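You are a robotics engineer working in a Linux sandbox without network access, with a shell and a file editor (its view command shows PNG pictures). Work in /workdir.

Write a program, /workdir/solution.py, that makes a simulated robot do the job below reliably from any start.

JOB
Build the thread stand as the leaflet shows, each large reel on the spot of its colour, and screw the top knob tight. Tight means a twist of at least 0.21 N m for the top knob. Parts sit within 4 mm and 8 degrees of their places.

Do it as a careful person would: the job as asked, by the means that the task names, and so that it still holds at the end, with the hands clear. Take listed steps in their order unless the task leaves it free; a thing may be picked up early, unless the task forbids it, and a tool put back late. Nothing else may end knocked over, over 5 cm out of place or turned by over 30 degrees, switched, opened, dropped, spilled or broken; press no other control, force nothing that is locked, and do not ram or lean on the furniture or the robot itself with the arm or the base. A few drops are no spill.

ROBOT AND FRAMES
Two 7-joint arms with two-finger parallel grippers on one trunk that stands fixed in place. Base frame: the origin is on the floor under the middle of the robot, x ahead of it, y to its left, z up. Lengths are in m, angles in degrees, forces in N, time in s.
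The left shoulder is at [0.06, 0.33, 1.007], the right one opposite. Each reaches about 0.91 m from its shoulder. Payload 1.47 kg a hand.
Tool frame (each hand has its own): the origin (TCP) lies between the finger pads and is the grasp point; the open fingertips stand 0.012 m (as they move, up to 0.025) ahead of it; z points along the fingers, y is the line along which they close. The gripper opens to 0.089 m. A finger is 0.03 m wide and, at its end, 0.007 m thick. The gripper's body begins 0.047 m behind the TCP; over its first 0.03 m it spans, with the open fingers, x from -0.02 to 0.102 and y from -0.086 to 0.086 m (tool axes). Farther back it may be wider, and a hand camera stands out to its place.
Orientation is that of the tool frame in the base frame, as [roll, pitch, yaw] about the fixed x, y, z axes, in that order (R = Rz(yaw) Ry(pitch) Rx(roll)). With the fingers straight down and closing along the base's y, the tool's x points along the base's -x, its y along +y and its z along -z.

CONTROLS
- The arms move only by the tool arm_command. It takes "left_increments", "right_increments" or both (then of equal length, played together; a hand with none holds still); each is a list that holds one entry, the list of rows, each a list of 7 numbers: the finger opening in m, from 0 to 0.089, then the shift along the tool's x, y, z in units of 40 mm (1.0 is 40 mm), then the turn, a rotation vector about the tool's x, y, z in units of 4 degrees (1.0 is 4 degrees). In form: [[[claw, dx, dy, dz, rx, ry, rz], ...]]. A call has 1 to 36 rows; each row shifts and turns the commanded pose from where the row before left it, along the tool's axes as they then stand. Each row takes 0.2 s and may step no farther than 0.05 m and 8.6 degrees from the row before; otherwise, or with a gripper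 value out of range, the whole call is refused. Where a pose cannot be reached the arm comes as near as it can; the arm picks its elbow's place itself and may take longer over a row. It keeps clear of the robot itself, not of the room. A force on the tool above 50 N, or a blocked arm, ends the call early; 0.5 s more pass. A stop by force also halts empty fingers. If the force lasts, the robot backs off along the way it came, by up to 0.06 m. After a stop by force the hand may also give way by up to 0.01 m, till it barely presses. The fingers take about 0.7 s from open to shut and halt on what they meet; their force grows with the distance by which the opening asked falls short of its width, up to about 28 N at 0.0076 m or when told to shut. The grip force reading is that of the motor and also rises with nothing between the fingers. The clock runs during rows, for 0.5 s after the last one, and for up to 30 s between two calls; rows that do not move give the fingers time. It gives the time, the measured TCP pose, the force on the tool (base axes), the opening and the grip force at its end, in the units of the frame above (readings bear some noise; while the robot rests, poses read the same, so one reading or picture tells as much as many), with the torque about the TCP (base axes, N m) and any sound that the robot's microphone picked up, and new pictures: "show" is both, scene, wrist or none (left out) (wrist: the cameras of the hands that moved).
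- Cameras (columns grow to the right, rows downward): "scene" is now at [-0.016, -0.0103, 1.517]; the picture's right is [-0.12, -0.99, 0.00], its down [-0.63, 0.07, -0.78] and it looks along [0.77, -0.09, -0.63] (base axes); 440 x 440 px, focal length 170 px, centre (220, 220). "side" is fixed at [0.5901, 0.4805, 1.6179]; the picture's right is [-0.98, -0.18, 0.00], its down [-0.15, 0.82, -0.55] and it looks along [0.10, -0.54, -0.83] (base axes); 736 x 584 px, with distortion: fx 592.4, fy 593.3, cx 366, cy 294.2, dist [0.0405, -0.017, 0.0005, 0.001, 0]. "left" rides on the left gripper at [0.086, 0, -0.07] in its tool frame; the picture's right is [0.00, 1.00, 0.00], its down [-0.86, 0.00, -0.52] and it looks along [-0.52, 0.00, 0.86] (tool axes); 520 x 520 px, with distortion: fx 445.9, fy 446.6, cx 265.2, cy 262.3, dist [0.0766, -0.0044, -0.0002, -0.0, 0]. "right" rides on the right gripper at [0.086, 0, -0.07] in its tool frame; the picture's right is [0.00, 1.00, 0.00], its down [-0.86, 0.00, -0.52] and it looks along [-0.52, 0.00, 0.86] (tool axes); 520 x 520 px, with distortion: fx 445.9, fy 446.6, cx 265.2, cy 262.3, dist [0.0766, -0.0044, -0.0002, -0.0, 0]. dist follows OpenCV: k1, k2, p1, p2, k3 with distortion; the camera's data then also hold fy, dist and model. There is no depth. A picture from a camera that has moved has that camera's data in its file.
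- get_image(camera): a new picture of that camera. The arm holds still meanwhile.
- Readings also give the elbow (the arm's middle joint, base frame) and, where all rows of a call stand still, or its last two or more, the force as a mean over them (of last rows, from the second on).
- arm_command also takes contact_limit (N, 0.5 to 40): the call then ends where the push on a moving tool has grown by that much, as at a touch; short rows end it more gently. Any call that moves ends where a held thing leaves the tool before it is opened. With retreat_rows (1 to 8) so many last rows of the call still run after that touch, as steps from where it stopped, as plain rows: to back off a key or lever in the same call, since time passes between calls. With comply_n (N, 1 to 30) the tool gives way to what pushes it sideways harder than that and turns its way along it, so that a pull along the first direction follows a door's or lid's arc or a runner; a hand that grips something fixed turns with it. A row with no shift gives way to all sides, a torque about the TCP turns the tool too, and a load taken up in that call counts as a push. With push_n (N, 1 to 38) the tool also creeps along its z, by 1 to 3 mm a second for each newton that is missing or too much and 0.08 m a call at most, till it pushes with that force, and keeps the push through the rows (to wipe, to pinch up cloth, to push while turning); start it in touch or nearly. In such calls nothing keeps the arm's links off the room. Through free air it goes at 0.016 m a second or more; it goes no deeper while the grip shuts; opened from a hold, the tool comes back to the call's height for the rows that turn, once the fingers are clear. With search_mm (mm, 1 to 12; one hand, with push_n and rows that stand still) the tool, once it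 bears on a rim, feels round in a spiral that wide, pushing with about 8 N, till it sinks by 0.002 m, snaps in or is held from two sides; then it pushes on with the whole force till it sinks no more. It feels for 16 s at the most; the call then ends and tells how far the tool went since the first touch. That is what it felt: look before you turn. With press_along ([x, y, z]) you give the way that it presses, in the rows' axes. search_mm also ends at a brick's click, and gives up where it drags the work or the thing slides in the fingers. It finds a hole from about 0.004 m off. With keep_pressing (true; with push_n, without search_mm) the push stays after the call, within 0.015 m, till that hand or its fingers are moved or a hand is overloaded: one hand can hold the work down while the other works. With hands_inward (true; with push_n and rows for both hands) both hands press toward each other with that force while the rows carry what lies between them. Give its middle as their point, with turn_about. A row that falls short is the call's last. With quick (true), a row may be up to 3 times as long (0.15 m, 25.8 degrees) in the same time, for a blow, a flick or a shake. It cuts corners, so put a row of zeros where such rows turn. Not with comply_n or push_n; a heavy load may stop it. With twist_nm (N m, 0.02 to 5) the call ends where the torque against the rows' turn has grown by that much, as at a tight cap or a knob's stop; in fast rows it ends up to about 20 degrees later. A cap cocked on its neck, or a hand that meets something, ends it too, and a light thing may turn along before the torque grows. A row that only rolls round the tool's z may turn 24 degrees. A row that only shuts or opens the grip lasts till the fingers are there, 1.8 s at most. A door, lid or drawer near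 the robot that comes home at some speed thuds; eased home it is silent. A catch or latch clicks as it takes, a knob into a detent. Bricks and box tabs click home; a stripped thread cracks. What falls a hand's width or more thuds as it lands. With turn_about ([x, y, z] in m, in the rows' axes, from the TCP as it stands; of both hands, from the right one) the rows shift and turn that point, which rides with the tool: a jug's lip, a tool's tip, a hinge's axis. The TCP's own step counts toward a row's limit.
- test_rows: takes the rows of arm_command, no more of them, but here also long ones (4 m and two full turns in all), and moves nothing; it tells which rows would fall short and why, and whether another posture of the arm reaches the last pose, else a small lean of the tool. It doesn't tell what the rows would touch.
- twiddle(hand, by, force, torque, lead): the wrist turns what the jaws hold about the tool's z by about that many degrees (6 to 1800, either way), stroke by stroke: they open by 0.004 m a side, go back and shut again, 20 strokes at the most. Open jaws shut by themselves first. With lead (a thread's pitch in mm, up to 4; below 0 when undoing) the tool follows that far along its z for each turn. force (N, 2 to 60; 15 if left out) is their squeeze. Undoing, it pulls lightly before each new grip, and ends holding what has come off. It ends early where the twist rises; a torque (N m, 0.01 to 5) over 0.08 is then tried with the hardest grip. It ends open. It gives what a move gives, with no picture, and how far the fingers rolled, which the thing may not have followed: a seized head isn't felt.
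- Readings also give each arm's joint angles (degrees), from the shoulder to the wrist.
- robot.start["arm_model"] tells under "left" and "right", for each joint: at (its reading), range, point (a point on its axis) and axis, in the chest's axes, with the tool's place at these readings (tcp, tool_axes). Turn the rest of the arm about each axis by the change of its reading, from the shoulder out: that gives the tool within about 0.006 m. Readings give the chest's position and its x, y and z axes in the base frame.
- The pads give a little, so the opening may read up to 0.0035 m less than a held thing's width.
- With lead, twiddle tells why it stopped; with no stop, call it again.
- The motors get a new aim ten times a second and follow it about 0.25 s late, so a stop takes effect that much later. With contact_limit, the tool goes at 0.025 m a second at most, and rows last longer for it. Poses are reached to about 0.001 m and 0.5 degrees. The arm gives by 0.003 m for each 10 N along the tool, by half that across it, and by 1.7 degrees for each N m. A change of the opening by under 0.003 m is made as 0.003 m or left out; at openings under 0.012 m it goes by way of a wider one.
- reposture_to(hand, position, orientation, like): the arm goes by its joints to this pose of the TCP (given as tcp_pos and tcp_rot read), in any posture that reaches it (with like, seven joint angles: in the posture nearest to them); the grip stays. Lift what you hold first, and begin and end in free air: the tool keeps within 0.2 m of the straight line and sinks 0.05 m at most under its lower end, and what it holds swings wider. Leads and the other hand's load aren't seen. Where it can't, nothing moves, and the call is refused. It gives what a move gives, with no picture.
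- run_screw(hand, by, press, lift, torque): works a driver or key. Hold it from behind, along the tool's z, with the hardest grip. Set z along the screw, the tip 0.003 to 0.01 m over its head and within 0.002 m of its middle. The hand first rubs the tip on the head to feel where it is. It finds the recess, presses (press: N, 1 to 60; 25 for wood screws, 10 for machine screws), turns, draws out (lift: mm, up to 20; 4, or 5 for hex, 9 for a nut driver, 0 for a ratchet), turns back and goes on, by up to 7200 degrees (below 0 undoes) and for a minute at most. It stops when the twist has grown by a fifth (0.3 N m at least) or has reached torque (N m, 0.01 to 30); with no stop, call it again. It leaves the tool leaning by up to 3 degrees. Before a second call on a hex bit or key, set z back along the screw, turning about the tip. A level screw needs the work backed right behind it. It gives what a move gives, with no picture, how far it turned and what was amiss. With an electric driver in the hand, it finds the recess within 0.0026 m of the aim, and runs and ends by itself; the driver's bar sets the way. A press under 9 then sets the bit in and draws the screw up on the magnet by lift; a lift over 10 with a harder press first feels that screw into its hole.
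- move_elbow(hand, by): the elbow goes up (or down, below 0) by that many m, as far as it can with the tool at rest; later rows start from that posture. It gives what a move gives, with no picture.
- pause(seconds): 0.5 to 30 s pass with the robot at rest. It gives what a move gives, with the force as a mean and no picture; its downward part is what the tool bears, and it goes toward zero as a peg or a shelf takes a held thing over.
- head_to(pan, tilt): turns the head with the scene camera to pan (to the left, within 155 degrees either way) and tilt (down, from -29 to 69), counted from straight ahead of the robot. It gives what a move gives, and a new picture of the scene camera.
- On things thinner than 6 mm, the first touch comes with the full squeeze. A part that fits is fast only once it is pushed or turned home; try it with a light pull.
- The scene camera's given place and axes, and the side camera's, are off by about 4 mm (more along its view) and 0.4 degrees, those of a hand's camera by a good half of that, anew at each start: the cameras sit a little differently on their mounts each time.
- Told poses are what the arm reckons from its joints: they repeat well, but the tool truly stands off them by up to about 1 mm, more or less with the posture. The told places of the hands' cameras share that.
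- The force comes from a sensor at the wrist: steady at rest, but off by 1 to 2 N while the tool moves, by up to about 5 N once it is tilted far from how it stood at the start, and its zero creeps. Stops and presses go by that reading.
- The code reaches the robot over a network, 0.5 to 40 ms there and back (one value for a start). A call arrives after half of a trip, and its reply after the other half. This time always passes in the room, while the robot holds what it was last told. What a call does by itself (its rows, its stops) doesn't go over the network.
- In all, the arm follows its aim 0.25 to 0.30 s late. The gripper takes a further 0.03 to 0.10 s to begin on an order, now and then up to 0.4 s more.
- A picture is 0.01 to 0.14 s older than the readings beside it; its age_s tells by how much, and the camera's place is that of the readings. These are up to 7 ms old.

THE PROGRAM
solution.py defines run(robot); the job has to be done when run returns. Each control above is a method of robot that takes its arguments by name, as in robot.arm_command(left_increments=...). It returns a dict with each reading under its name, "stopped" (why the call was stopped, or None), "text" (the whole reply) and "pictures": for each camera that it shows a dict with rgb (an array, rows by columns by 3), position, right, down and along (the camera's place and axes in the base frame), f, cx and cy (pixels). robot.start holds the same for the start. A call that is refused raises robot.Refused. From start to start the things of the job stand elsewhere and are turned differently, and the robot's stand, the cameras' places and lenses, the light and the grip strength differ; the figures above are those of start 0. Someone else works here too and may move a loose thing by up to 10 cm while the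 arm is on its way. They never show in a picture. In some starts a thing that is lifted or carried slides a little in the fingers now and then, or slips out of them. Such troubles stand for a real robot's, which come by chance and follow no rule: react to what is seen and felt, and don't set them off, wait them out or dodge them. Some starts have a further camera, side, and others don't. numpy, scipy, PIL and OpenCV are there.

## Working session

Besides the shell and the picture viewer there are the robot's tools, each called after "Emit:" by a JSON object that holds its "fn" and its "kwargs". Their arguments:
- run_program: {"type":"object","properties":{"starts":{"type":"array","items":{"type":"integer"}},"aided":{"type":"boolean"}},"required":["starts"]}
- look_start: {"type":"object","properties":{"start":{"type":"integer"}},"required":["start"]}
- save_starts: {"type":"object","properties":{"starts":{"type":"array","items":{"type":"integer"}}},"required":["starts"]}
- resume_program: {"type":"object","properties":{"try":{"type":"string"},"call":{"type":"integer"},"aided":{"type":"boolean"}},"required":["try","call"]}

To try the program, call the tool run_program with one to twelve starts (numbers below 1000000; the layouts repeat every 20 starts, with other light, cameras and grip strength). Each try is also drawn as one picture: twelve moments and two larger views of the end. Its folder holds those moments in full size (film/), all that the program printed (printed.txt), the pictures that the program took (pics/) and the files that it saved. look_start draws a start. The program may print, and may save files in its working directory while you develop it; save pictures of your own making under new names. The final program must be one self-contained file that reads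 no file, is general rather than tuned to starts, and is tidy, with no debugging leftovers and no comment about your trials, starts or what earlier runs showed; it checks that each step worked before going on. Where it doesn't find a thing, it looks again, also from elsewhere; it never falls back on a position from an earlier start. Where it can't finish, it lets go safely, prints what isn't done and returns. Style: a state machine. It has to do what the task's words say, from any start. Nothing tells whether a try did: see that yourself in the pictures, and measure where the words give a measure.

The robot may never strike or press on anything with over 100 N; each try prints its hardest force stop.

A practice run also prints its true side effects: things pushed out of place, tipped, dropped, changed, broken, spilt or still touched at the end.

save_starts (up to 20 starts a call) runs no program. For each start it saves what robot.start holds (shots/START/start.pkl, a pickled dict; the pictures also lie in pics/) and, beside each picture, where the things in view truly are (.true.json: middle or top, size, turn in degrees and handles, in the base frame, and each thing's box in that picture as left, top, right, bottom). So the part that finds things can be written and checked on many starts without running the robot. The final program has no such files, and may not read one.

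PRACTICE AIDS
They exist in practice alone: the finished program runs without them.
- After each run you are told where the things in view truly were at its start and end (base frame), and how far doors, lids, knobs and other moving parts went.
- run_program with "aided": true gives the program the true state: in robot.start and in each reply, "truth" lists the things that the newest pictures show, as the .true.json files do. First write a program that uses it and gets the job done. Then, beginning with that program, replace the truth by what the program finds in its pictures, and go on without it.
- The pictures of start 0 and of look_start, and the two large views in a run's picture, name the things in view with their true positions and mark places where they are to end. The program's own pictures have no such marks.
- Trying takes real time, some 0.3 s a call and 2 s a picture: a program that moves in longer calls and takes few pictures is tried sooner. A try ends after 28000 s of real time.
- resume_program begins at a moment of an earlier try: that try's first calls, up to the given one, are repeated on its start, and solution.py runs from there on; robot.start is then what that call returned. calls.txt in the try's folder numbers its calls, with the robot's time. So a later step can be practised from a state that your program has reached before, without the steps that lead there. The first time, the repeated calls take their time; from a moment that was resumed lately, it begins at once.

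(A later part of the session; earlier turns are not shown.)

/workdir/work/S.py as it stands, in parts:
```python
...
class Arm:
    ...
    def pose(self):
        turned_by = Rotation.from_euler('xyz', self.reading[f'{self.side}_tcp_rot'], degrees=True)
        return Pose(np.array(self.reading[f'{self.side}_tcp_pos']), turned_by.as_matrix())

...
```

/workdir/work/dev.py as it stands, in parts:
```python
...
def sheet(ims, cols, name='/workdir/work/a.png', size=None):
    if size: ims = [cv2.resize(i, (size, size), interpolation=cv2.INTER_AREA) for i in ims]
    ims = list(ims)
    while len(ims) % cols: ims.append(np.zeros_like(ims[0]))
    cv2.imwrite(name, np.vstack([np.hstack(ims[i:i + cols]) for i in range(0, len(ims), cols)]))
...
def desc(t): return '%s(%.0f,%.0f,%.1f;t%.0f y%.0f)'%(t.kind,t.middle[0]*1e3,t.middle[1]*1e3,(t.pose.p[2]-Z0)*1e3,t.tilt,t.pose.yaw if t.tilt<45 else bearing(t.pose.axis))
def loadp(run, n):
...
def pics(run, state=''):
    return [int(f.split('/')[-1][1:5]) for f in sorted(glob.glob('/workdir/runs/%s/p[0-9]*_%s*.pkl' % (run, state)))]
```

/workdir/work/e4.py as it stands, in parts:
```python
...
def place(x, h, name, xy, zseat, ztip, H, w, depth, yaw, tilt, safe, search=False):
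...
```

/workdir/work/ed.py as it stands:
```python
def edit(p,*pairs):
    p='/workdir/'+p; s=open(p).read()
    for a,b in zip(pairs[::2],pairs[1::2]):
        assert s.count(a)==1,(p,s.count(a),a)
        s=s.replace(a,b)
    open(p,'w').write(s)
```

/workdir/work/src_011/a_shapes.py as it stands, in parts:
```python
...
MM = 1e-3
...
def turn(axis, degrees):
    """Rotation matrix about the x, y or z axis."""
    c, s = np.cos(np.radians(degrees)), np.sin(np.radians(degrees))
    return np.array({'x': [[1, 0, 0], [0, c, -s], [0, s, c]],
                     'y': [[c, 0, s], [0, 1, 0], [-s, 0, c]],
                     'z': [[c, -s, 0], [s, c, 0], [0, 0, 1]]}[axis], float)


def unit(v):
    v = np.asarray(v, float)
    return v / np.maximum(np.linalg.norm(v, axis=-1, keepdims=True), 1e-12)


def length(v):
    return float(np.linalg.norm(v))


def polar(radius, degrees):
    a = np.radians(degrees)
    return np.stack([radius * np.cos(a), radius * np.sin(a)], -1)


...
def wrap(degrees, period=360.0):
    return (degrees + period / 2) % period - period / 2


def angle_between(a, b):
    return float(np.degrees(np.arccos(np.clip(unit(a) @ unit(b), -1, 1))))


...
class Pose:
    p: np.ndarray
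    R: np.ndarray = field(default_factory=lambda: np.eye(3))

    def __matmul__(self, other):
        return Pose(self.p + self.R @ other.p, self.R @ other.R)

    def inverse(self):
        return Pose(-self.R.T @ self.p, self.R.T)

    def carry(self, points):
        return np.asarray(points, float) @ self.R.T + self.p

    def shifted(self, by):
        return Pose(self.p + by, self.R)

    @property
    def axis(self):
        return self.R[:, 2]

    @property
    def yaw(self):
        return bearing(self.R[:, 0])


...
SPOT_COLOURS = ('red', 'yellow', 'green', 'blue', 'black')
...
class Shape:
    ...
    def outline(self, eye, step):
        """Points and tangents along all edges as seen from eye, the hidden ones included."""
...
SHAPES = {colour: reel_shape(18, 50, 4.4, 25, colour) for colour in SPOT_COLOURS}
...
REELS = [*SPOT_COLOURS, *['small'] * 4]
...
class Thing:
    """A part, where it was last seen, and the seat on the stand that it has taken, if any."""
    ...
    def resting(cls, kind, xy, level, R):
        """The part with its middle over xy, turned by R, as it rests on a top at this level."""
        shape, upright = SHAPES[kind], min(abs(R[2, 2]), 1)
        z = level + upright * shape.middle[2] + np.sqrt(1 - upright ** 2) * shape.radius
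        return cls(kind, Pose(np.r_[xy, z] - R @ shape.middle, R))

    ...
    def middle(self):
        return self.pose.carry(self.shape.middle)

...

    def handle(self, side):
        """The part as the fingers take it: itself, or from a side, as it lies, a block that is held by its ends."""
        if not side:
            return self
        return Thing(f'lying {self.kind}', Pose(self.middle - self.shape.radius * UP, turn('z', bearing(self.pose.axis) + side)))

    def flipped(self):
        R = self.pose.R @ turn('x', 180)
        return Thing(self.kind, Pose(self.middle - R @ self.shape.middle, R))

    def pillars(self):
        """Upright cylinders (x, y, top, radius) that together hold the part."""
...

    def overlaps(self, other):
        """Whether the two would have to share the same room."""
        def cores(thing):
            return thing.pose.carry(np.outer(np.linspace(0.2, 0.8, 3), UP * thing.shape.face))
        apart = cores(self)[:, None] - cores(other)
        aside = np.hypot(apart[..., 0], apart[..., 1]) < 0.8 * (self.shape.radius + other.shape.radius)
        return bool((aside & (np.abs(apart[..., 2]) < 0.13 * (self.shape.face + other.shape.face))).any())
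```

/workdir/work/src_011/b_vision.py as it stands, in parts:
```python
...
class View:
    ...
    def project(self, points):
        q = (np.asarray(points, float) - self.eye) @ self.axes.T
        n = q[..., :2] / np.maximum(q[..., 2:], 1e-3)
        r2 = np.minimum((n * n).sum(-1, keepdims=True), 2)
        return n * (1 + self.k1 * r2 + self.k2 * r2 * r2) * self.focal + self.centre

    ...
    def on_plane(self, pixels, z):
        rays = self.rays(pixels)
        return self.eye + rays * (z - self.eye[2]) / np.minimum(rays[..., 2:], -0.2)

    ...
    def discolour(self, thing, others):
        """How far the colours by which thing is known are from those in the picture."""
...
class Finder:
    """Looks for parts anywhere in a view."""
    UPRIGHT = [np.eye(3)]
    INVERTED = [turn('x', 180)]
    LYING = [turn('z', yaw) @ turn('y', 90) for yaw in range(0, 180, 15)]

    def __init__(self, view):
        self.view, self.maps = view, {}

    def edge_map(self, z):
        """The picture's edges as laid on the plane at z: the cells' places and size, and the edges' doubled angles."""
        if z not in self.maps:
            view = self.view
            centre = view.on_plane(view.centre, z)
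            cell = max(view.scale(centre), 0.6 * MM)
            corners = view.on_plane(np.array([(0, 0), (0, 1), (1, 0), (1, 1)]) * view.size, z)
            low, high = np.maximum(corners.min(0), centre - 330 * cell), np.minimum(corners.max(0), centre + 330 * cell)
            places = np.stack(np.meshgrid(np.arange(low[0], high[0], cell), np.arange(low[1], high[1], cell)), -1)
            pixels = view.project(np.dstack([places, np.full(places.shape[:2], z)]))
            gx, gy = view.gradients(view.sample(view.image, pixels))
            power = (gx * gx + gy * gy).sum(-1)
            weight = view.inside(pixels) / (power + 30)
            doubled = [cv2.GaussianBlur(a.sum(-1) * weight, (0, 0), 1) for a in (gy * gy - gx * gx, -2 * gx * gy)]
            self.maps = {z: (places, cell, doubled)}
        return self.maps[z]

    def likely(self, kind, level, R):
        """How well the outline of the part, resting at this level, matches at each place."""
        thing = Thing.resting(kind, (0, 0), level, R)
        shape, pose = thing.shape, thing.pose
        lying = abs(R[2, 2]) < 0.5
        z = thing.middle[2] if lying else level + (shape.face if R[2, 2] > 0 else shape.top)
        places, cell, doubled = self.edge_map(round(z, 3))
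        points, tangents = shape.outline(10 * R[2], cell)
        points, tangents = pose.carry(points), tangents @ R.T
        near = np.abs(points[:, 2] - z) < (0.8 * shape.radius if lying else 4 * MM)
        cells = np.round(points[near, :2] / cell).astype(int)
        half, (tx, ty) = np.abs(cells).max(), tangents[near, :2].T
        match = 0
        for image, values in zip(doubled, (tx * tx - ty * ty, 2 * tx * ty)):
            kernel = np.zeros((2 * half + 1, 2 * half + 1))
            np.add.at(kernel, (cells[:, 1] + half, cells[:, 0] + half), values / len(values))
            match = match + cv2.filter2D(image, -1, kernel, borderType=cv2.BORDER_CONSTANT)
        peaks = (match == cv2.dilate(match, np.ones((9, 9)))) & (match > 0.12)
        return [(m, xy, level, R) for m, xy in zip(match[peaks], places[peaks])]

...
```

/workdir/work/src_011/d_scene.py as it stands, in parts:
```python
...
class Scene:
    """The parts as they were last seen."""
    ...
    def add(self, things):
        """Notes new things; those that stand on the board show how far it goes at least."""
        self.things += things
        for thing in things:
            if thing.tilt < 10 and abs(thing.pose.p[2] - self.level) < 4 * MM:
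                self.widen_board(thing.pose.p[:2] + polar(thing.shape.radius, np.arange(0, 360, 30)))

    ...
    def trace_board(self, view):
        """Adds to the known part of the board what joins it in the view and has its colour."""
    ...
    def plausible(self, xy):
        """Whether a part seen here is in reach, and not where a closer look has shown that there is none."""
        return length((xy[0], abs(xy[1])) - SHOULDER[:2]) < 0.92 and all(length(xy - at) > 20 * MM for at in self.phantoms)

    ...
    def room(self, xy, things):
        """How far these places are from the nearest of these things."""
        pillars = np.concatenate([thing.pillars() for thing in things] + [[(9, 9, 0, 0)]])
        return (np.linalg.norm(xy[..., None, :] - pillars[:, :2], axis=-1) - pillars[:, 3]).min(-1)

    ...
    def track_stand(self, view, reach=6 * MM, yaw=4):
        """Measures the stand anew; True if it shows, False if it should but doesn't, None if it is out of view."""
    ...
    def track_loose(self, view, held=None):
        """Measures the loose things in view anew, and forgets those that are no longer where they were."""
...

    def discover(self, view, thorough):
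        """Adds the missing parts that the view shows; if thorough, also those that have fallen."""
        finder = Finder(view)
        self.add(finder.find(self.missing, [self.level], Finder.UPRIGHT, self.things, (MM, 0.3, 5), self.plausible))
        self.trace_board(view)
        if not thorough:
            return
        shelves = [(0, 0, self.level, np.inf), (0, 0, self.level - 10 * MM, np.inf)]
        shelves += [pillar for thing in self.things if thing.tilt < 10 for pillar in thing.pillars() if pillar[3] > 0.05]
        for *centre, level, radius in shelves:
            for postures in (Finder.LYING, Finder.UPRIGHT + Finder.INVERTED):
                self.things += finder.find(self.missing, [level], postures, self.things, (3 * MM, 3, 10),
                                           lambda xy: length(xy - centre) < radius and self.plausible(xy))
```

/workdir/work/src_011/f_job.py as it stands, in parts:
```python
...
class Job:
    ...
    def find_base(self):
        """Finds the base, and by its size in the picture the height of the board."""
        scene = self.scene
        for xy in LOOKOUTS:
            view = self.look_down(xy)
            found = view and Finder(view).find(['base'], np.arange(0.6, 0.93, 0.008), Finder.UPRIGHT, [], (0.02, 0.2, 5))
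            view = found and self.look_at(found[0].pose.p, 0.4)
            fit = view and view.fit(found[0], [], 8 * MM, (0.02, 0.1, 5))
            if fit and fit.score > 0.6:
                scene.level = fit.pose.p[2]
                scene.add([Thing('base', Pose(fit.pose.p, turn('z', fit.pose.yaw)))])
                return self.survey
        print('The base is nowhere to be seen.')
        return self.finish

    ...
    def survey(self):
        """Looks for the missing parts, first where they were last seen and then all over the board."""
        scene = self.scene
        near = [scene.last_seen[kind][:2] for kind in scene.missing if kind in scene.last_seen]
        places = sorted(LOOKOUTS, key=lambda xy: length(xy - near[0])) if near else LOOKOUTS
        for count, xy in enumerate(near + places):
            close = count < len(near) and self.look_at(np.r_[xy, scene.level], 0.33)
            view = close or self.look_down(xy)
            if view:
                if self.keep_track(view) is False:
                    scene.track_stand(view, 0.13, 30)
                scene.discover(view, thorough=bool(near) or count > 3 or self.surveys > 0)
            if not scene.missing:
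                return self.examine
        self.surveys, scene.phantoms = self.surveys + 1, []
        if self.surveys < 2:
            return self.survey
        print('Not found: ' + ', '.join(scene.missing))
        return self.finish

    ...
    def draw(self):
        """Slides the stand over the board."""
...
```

View /workdir/work/a.png

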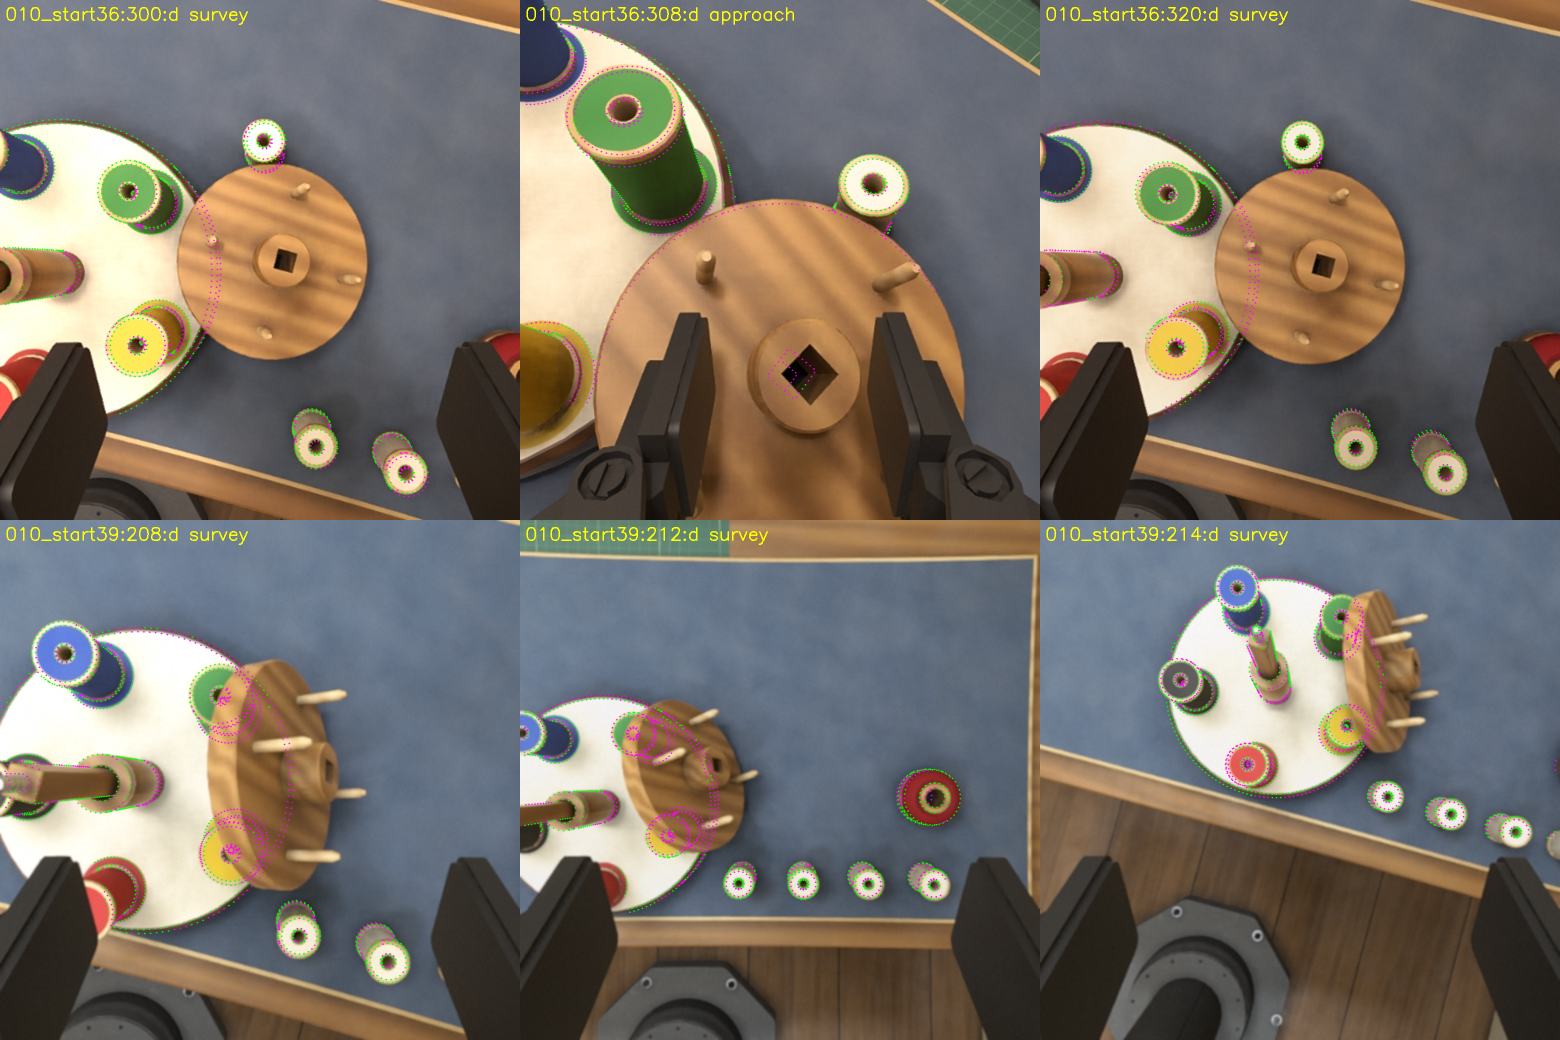

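```bash
cd /workdir; python3 - <<'E'
import sys; sys.path.insert(0,'work')
from ed import edit
s=open('src/b_vision.py').read()
a=s.index('    def likely(self'); 
s=s[:a]+'''    def pattern(self, kind, level, R):
        """The plane in which to look for a part that rests at this level, and its outline there with its tangents."""
        view, shape, thing = self.view, SHAPES[kind], Thing.resting(kind, (0, 0), level, R)
        if thing.leaning:
            z = thing.middle[2]
            thing = Thing.resting(kind, view.on_plane(view.centre, z)[:2], level, R)
            edges, _ = view.edges(thing, [], 1.5)
            pixels = view.project(thing.pose.carry(edges.points))
            points, onward = (view.on_plane(pixels + step * edges.normals[:, ::-1] * (1, -1), z) for step in (0, 1))
            return z, points - thing.middle, unit(onward - points)
        z = thing.middle[2] if thing.lying else level + (shape.face if R[2, 2] > 0 else shape.top)
        points, tangents = shape.outline(10 * R[2], self.edge_map(z)[1])
        points = thing.pose.carry(points)
        near = np.abs(points[:, 2] - z) < (0.8 * shape.radius if thing.lying else 4 * MM)
        return z, points[near], tangents[near] @ R.T

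    def likely(self, kind, level, R):
        """How well the outline of the part, resting at this level, matches at each place."""
        z, points, tangents = self.pattern(kind, level, R)
        if len(points) < 12:
            return []
        places, cell, doubled = self.edge_map(z)
        cells = np.round(points[:, :2] / cell).astype(int)
        half, (tx, ty) = np.abs(cells).max(), tangents[:, :2].T
        match = 0
        for image, values in zip(doubled, (tx * tx - ty * ty, 2 * tx * ty)):
            kernel = np.zeros((2 * half + 1, 2 * half + 1))
            np.add.at(kernel, (cells[:, 1] + half, cells[:, 0] + half), values / len(values))
            match = match + cv2.filter2D(image, -1, kernel, borderType=cv2.BORDER_CONSTANT)
        peaks = (match == cv2.dilate(match, np.ones((9, 9)))) & (match > 0.12)
        return [(m, xy, level, R) for m, xy in zip(match[peaks], places[peaks])]

    def guesses(self, kind, levels, postures, allowed, count):
        """The most likely poses of the part in room that is not yet taken."""
        peaks = [peak for level in levels for R in postures for peak in self.likely(kind, level, R) if allowed(peak[1])]
        found = []
        for _, xy, level, R in sorted(peaks, key=lambda peak: -peak[0])[:400]:
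            thing = Thing.resting(kind, xy, level, R)
            repeated = any(length(thing.middle - other.middle) < 10 * MM and
                           not (thing.leaning and angle_between(thing.pose.axis, other.pose.axis) > 10) for other in found)
            if not repeated and not any(thing.overlaps(other) for other in self.known):
                found.append(thing)
                if len(found) == count:
                    break
        return found

    def prove(self, guess, leeway):
        """The guess fitted to the picture, with its evidence; None if the picture doesn't bear it out."""
        view, known, kinds = self.view, self.known, SPOT_COLOURS if guess.kind in SPOT_COLOURS else [guess.kind]
        guess = min((Thing(kind, guess.pose) for kind in kinds), key=lambda thing: view.discolour(thing, known))
        for reach, windows in ((10 * MM, (8, 5) if guess.leaning else (3,)), (4 * MM, (3,))):
            guess.pose = view.fit(guess, known, reach, leeway, windows).pose
        trials = [guess, guess.flipped()] if guess.tilt > 20 and guess.tilt < 160 else [guess]
        if guess.shape.period:
            def merit(thing):
                return view.fit(thing, known, 0, leeway, (4,)).score - view.discolour(thing, known)
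            turns = [guess.pose.R @ turn('z', yaw) for yaw in range(0, guess.shape.period, 6)]
            trials = [max((Thing(guess.kind, Pose(guess.pose.p, R)) for R in turns), key=merit)]
        fit = max((view.fit(thing, known, 0, leeway) for thing in trials), key=lambda fit: fit.evidence)
        thing = Thing(guess.kind, fit.pose)
        if fit.score > 0.6 and fit.least > 0.35 and fit.in_view > 0.55 and view.discolour(thing, known) < 0.17:
            return fit.evidence, thing
        return None

    def find(self, wanted, searches, leeway):
        """The wanted kinds of parts that show best; each search names levels, postures and a test of the place."""
        wanted, proofs, found = list(wanted), [], []
        alike = [SPOT_COLOURS[0] if kind in SPOT_COLOURS else kind for kind in wanted]
        for kind, search in itertools.product(dict.fromkeys(alike), searches):
            count = alike.count(kind) + (2 if SHAPES[kind].period else 6)
            proofs += [self.prove(guess, leeway) for guess in self.guesses(kind, *search, count)]
        for _, thing in sorted(filter(None, proofs), key=lambda proof: -proof[0]):
            if thing.kind in wanted and not any(thing.overlaps(other) for other in [*self.known, *found]):
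                wanted.remove(thing.kind)
                found.append(thing)
        return found
'''
open('src/b_vision.py','w').write(s)
edit('src/b_vision.py','''    """Looks for parts anywhere in a view."""''','''    """Looks in a view for parts other than the known ones."""''',
'''for yaw in range(0, 180, 15)]

    def __init__(self, view):
        self.view, self.maps = view, {}
''','''for yaw in range(0, 180, 15)]
    LEANING = [turn('z', yaw) @ turn('y', tilt) for tilt, step in ((14, 45), (32, 30), (52, 20), (70, 15))
               for yaw in range(0, 360, step)]

    def __init__(self, view, known):
        self.view, self.known, self.maps = view, known, {}
''','''        if z not in self.maps:
''','''        z = round(z, 3)
        if z not in self.maps:
''','guess.tilt > 20 and guess.tilt < 160','20 < guess.tilt < 160')
edit('src/a_shapes.py','''    def handle(self, side):''','''    @property
    def leaning(self):
        return abs(wrap(self.tilt, 90)) > 6

    def handle(self, side):''')
s=open('src/d_scene.py').read()
a=s.index('    def discover(self')
s=s[:a]+'''    def discover(self, view, postures):
        """Adds the missing parts that stand on the board, then those that have fallen into one of these postures."""
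        def search(x, y, level, radius, group):
            return [level], group, lambda xy: length(xy - (x, y)) < radius and self.plausible(xy)

        finder, board = Finder(view, self.things), (0, 0, self.level, np.inf)
        self.add(finder.find(self.missing, [search(*board, Finder.UPRIGHT)], (MM, 0.3, 5)))
        self.trace_board(view)
        shelves = [board, (0, 0, self.level - 10 * MM, np.inf)]
        shelves += [pillar for thing in self.things if thing.tilt < 10 for pillar in thing.pillars() if pillar[3] > 0.05]
        self.things += finder.find(self.missing, [search(*shelf, group) for shelf in shelves for group in postures], (3 * MM, 4, 10))
'''
open('src/d_scene.py','w').write(s)
edit('src/f_job.py','''            found = view and Finder(view).find(['base'], np.arange(0.6, 0.93, 0.008), Finder.UPRIGHT, [], (0.02, 0.2, 5))
''','''            anywhere = np.arange(0.6, 0.93, 0.008), Finder.UPRIGHT, lambda xy: True
            found = view and Finder(view, []).find(['base'], [anywhere], (0.02, 0.2, 5))
''','''                scene.discover(view, thorough=bool(near) or count > 3 or self.surveys > 0)
''','''                postures = [Finder.LYING, Finder.UPRIGHT + Finder.INVERTED] if near or count > 3 or self.surveys else []
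                scene.discover(view, postures + [Finder.LEANING] * (count < len(near) or self.surveys > 0))
''')
E
cat > work/t34.py <<'E'
import sys; sys.path.insert(0,'/workdir/work')
from dev import *
ims=[]
for a in sys.argv[1:]:
    run,n=a.split(':'); v=loadp(run,int(n)); sc=Scene(); sc.level=[t for t in v.things if t.kind=='base'][0].pose.p[2]; sc.add(v.things)
    sc.track_stand(v); sc.track_loose(v); k=len(sc.things); w=time.process_time(); miss=sc.missing
    log=[]; pr=Finder.prove
    def prove(self,g,l):
        r=pr(self,g,l)
        if r: log.append((round(r[0]),desc(r[1])))
        return r
    Finder.prove=prove
    sc.discover(v,[Finder.LYING, Finder.UPRIGHT + Finder.INVERTED,Finder.LEANING]); Finder.prove=pr
    print(a,miss,[desc(t) for t in sc.things[k:]],'%.0fs'%(time.process_time()-w),sorted(log)[::-1][:5],flush=True)
    ims.append(draw(v,sc.things[k:],sc.things[:k]))
sheet(ims,3,size=520)
E
OMP_NUM_THREADS=1 python3 work/t34.py 011_start109:168 011_start109:184 010_start36:300 010_start39:208 010_start38:240 010_start39:212
```

```text
011_start109:168 ['column'] ['column(760,-251,30.1;t72 y-95)'] 18s [(47, 'column(760,-251,30.1;t72 y-95)'), (20, 'column(761,-253,38.7;t95 y87)')]
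011_start109:184 ['column'] ['column(760,-252,30.2;t71 y-95)'] 11s [(59, 'column(760,-252,30.2;t71 y-95)')]
010_start36:300 ['tier'] ['tier(716,-210,14.8;t13 y-90)'] 14s [(124, 'tier(716,-210,14.8;t13 y-90)'), (124, 'tier(716,-210,14.8;t13 y-90)'), (123, 'tier(716,-210,14.8;t12 y0)'), (121, 'tier(716,-210,14.9;t13 y1)'), (121, 'tier(716,-210,14.8;t12 y-90)')]
010_start39:208 ['tier'] [] 13s []
010_start38:240 ['small'] ['small(708,-99,126.5;t89 y149)'] 15s [(65, 'small(708,-99,126.5;t89 y149)'), (51, 'small(707,-99,125.5;t82 y149)')]
010_start39:212 ['tier'] [] 11s []
```

```bash
cd /workdir; cat > work/t35.py <<'E'
import sys; sys.path.insert(0,'/workdir/work')
from dev import *
v=loadp('010_start39',208); T=v.things; lev=[t for t in v.things if t.kind=='base'][0].pose.p[2]
F=Finder(v,[]); ims=[]
for L in (lev,lev+.024):
    G=F.guesses('tier',[L],Finder.LEANING,lambda xy:True,3); F.known=T
    for g in G:
        r=F.prove(g,(3*MM,4,10)); print(desc(g),[o.kind for o in T if g.overlaps(o)],r and (r[0],desc(r[1]),[o.kind for o in T if r[1].overlaps(o)]))
        ims.append(draw(v,[r[1] if r else g],T))
    F.known=[]
sheet(ims,3,size=520)
E
python3 work/t35.py
```

```text
tier(708,-178,61.1;t70 y-75) ['yellow', 'green'] (122.32357023050331, 'tier(709,-179,59.6;t63 y-71)', ['yellow', 'green'])
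tier(709,-180,51.2;t52 y-80) ['yellow', 'green'] None
tier(742,-21,34.2;t32 y-30) ['blue'] None
tier(704,-172,58.2;t32 y-90) ['yellow', 'green'] None
tier(624,-97,75.2;t52 y120) ['column'] None
tier(740,-33,58.2;t32 y-60) ['blue'] None
```

```bash
cd /workdir; awk '/SETBACK the column/{f=1} f' runs/011_start107/log.txt | grep -E "^== " | head -12 | cut -c1-150; python3 - <<'E'
import sys; sys.path.insert(0,'work')
from ed import edit
s=open('src/a_shapes.py').read()
a=s.index('    def overlaps(self')
s=s[:a]+'''    def overlaps(self, other):
        """Whether the two would have to share the same room."""
        def enters(a, b):
            ring = [(0, 0), *polar(0.7 * a.shape.radius, np.arange(0, 360, 45))]
            core = [(*xy, share * a.shape.face) for xy in ring for share in (0.2, 0.5, 0.8)]
            x, y, z = (b.pose.inverse() @ a.pose).carry(core).T
            return any(((np.hypot(x, y) < 0.9 * radius) & (np.abs(z / top - 0.5) < 0.4)).any()
                       for _, _, top, radius in b.shape.pillars if radius > 10 * MM)
        near = length(self.middle - other.middle) < self.shape.bound + other.shape.bound
        return near and (enters(self, other) or enters(other, self))
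'''
open('src/a_shapes.py','w').write(s)
edit('src/d_scene.py','''        shelves = [board, (0, 0, self.level - 10 * MM, np.inf)]
        shelves += [pillar for thing in self.things if thing.tilt < 10 for pillar in thing.pillars() if pillar[3] > 0.05]
        self.things += finder.find(self.missing, [search(*shelf, group) for shelf in shelves for group in postures], (3 * MM, 4, 10))
''','''        tops = [top for thing in self.things if thing.tilt < 10 and thing.kind not in REELS for top in thing.pillars()]
        shelves = [board, (0, 0, self.level - 10 * MM, np.inf)] + [top for top in tops if top[3] > 0.05]
        searches = [search(*shelf, group) for shelf in shelves for group in postures]
        searches += [search(*top, Finder.UPRIGHT) for top in tops if postures and 8 * MM < top[3] < 0.05]
        self.things += finder.find(self.missing, searches, (3 * MM, 4, 10))
''')
E
python3 - <<'E'
import sys; sys.path.insert(0,'work')
from dev import *
for run in ('010_start30','011_start107','011_start103','011_start106','011_start108'):
    print(run,[(n,loadp(run,n).state[:2]) for n in pics(run,'survey')+pics(run,'examine') if n>30][:12])
E
```

```text
== recover t258 right column(675.2,-73.3,828.7;t0.3 y30) pitch47 -> column column(675.0,-73.4,772.0;t0.0 y0)
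== choose t260 
== survey t260 
== examine t267 
== choose t267 
== approach t267 left column(675.8,-74.1,772.1;t0.2 y0) pitch47 -> column column(675.2,-72.9,772.0;t0.0 y0)
== grasp t281 left column(675.5,-75.0,771.9;t0.2 y0) pitch47 -> column column(675.2,-72.9,772.0;t0.0 y0)
== carry t285 left column(676.1,-74.1,771.9;t0.2 y0) pitch47 -> column column(675.2,-72.9,772.0;t0.0 y0)
== align t288 left column(675.0,-72.8,956.8;t0.2 y0) pitch47 -> column column(675.2,-72.9,772.0;t0.0 y0)
== lower t290 left column(675.7,-74.0,956.1;t0.6 y0) pitch47 -> column column(675.4,-74.0,772.0;t0.0 y-0)
== release t298 left column(675.4,-74.5,774.3;t0.4 y0) pitch47 -> column column(675.4,-74.0,772.0;t0.0 y-0)
== choose t301 left column(675.0,-74.8,772.1;t0.0 y0) pitch47 -> column column(675.4,-74.0,772.0;t0.0 y-0)
010_start30 [(58, 'su'), (245, 'su'), (249, 'su'), (251, 'su'), (253, 'su'), (255, 'su'), (257, 'su'), (259, 'su'), (261, 'su'), (265, 'su'), (267, 'su'), (269, 'su')]
011_start107 [(97, 'su'), (184, 'su')]
011_start103 [(336, 'su'), (342, 'su')]
011_start106 [(327, 'su')]
011_start108 [(94, 'su'), (340, 'su'), (414, 'su'), (349, 'ex')]
```

```bash
cd /workdir; wc -l src/*.py; cat build.sh; diff -r src work/src_011 | head -400
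```

```text
  343 src/a_shapes.py
  370 src/b_vision.py
  259 src/c_arms.py
  177 src/d_scene.py
  347 src/e_plan.py
  452 src/f_job.py
 1948 total
#!/bin/bash
# build.sh        -> final solution.py
# build.sh dev    -> solution.py with the logging wrapper (work/devwrap.py) appended
cd /workdir
cat src/*.py > solution.py
if [ -n "$1" ]; then cat work/devwrap.py >> solution.py; fi
if [ -n "$2" ]; then cat "$2" >> solution.py; fi
python3 -m py_compile solution.py && wc -l solution.py
diff -r src/a_shapes.py work/src_011/a_shapes.py
311,314d310
<     @property
<     def leaning(self):
<         return abs(wrap(self.tilt, 90)) > 6
< 
336,343c332,336
<         def enters(a, b):
<             ring = [(0, 0), *polar(0.7 * a.shape.radius, np.arange(0, 360, 45))]
<             core = [(*xy, share * a.shape.face) for xy in ring for share in (0.2, 0.5, 0.8)]
<             x, y, z = (b.pose.inverse() @ a.pose).carry(core).T
<             return any(((np.hypot(x, y) < 0.9 * radius) & (np.abs(z / top - 0.5) < 0.4)).any()
<                        for _, _, top, radius in b.shape.pillars if radius > 10 * MM)
<         near = length(self.middle - other.middle) < self.shape.bound + other.shape.bound
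<         return near and (enters(self, other) or enters(other, self))
---
>         def cores(thing):
>             return thing.pose.carry(np.outer(np.linspace(0.2, 0.8, 3), UP * thing.shape.face))
>         apart = cores(self)[:, None] - cores(other)
>         aside = np.hypot(apart[..., 0], apart[..., 1]) < 0.8 * (self.shape.radius + other.shape.radius)
>         return bool((aside & (np.abs(apart[..., 2]) < 0.13 * (self.shape.face + other.shape.face))).any())
diff -r src/b_vision.py work/src_011/b_vision.py
267c267
<     """Looks in a view for parts other than the known ones."""
---
>     """Looks for parts anywhere in a view."""
271,272d270
<     LEANING = [turn('z', yaw) @ turn('y', tilt) for tilt, step in ((14, 45), (32, 30), (52, 20), (70, 15))
<                for yaw in range(0, 360, step)]
274,275c272,273
<     def __init__(self, view, known):
<         self.view, self.known, self.maps = view, known, {}
---
>     def __init__(self, view):
>         self.view, self.maps = view, {}
279d276
<         z = round(z, 3)
295,310d291
<     def pattern(self, kind, level, R):
<         """The plane in which to look for a part that rests at this level, and its outline there with its tangents."""
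<         view, shape, thing = self.view, SHAPES[kind], Thing.resting(kind, (0, 0), level, R)
<         if thing.leaning:
<             z = thing.middle[2]
<             thing = Thing.resting(kind, view.on_plane(view.centre, z)[:2], level, R)
<             edges, _ = view.edges(thing, [], 1.5)
<             pixels = view.project(thing.pose.carry(edges.points))
<             points, onward = (view.on_plane(pixels + step * edges.normals[:, ::-1] * (1, -1), z) for step in (0, 1))
<             return z, points - thing.middle, unit(onward - points)
<         z = thing.middle[2] if thing.lying else level + (shape.face if R[2, 2] > 0 else shape.top)
<         points, tangents = shape.outline(10 * R[2], self.edge_map(z)[1])
<         points = thing.pose.carry(points)
<         near = np.abs(points[:, 2] - z) < (0.8 * shape.radius if thing.lying else 4 * MM)
<         return z, points[near], tangents[near] @ R.T
< 
313,318c294,303
<         z, points, tangents = self.pattern(kind, level, R)
<         if len(points) < 12:
<             return []
<         places, cell, doubled = self.edge_map(z)
<         cells = np.round(points[:, :2] / cell).astype(int)
<         half, (tx, ty) = np.abs(cells).max(), tangents[:, :2].T
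---
>         thing = Thing.resting(kind, (0, 0), level, R)
>         shape, pose = thing.shape, thing.pose
>         lying = abs(R[2, 2]) < 0.5
>         z = thing.middle[2] if lying else level + (shape.face if R[2, 2] > 0 else shape.top)
>         places, cell, doubled = self.edge_map(round(z, 3))
>         points, tangents = shape.outline(10 * R[2], cell)
>         points, tangents = pose.carry(points), tangents @ R.T
>         near = np.abs(points[:, 2] - z) < (0.8 * shape.radius if lying else 4 * MM)
>         cells = np.round(points[near, :2] / cell).astype(int)
>         half, (tx, ty) = np.abs(cells).max(), tangents[near, :2].T
327c312
<     def guesses(self, kind, levels, postures, allowed, count):
---
>     def guesses(self, kind, levels, postures, known, allowed, count):
329c314
<         peaks = [peak for level in levels for R in postures for peak in self.likely(kind, level, R) if allowed(peak[1])]
---
>         peaks = [peak for level in levels for R in postures for peak in self.likely(kind, level, R)]
333,335c318,319
<             repeated = any(length(thing.middle - other.middle) < 10 * MM and
<                            not (thing.leaning and angle_between(thing.pose.axis, other.pose.axis) > 10) for other in found)
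<             if not repeated and not any(thing.overlaps(other) for other in self.known):
---
>             repeated = any(length(thing.middle - other.middle) < 10 * MM for other in found)
>             if allowed(xy) and not repeated and not any(thing.overlaps(other) for other in known):
341c325
<     def prove(self, guess, leeway):
---
>     def prove(self, guess, known, leeway):
343c327
<         view, known, kinds = self.view, self.known, SPOT_COLOURS if guess.kind in SPOT_COLOURS else [guess.kind]
---
>         view, kinds = self.view, SPOT_COLOURS if guess.kind in SPOT_COLOURS else [guess.kind]
345,347c329,331
<         for reach, windows in ((10 * MM, (8, 5) if guess.leaning else (3,)), (4 * MM, (3,))):
<             guess.pose = view.fit(guess, known, reach, leeway, windows).pose
<         trials = [guess, guess.flipped()] if 20 < guess.tilt < 160 else [guess]
---
>         for reach in (10 * MM, 4 * MM):
>             guess.pose = view.fit(guess, known, reach, leeway, (3,)).pose
>         trials = [guess, guess.flipped()] if guess.lying else [guess]
351c335
<             turns = [guess.pose.R @ turn('z', yaw) for yaw in range(0, guess.shape.period, 6)]
---
>             turns = [turn('z', yaw) @ guess.pose.R for yaw in range(0, guess.shape.period, 6)]
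359,360c343,344
<     def find(self, wanted, searches, leeway):
<         """The wanted kinds of parts that show best; each search names levels, postures and a test of the place."""
---
>     def find(self, wanted, levels, postures, known, leeway, allowed=lambda xy: True):
>         """Those of the wanted kinds of parts that rest in one of these postures on one of these levels."""
363c347
<         for kind, search in itertools.product(dict.fromkeys(alike), searches):
---
>         for kind in dict.fromkeys(alike):
365c349,350
<             proofs += [self.prove(guess, leeway) for guess in self.guesses(kind, *search, count)]
---
>             proofs += [self.prove(guess, known, leeway)
>                        for guess in self.guesses(kind, levels, postures, known, allowed, count)]
367c352
<             if thing.kind in wanted and not any(thing.overlaps(other) for other in [*self.known, *found]):
---
>             if thing.kind in wanted and not any(thing.overlaps(other) for other in [*known, *found]):
diff -r src/d_scene.py work/src_011/d_scene.py
165,171c165,168
<     def discover(self, view, postures):
<         """Adds the missing parts that stand on the board, then those that have fallen into one of these postures."""
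<         def search(x, y, level, radius, group):
<             return [level], group, lambda xy: length(xy - (x, y)) < radius and self.plausible(xy)
< 
<         finder, board = Finder(view, self.things), (0, 0, self.level, np.inf)
<         self.add(finder.find(self.missing, [search(*board, Finder.UPRIGHT)], (MM, 0.3, 5)))
---
>     def discover(self, view, thorough):
>         """Adds the missing parts that the view shows; if thorough, also those that have fallen."""
>         finder = Finder(view)
>         self.add(finder.find(self.missing, [self.level], Finder.UPRIGHT, self.things, (MM, 0.3, 5), self.plausible))
173,177c170,177
<         tops = [top for thing in self.things if thing.tilt < 10 and thing.kind not in REELS for top in thing.pillars()]
<         shelves = [board, (0, 0, self.level - 10 * MM, np.inf)] + [top for top in tops if top[3] > 0.05]
<         searches = [search(*shelf, group) for shelf in shelves for group in postures]
<         searches += [search(*top, Finder.UPRIGHT) for top in tops if postures and 8 * MM < top[3] < 0.05]
<         self.things += finder.find(self.missing, searches, (3 * MM, 4, 10))
---
>         if not thorough:
>             return
>         shelves = [(0, 0, self.level, np.inf), (0, 0, self.level - 10 * MM, np.inf)]
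>         shelves += [pillar for thing in self.things if thing.tilt < 10 for pillar in thing.pillars() if pillar[3] > 0.05]
>         for *centre, level, radius in shelves:
>             for postures in (Finder.LYING, Finder.UPRIGHT + Finder.INVERTED):
>                 self.things += finder.find(self.missing, [level], postures, self.things, (3 * MM, 3, 10),
>                                            lambda xy: length(xy - centre) < radius and self.plausible(xy))
diff -r src/f_job.py work/src_011/f_job.py
147,148c147
<             anywhere = np.arange(0.6, 0.93, 0.008), Finder.UPRIGHT, lambda xy: True
<             found = view and Finder(view, []).find(['base'], [anywhere], (0.02, 0.2, 5))
---
>             found = view and Finder(view).find(['base'], np.arange(0.6, 0.93, 0.008), Finder.UPRIGHT, [], (0.02, 0.2, 5))
180,181c179
<                 postures = [Finder.LYING, Finder.UPRIGHT + Finder.INVERTED] if near or count > 3 or self.surveys else []
<                 scene.discover(view, postures + [Finder.LEANING] * (count < len(near) or self.surveys > 0))
---
>                 scene.discover(view, thorough=bool(near) or count > 3 or self.surveys > 0)
```

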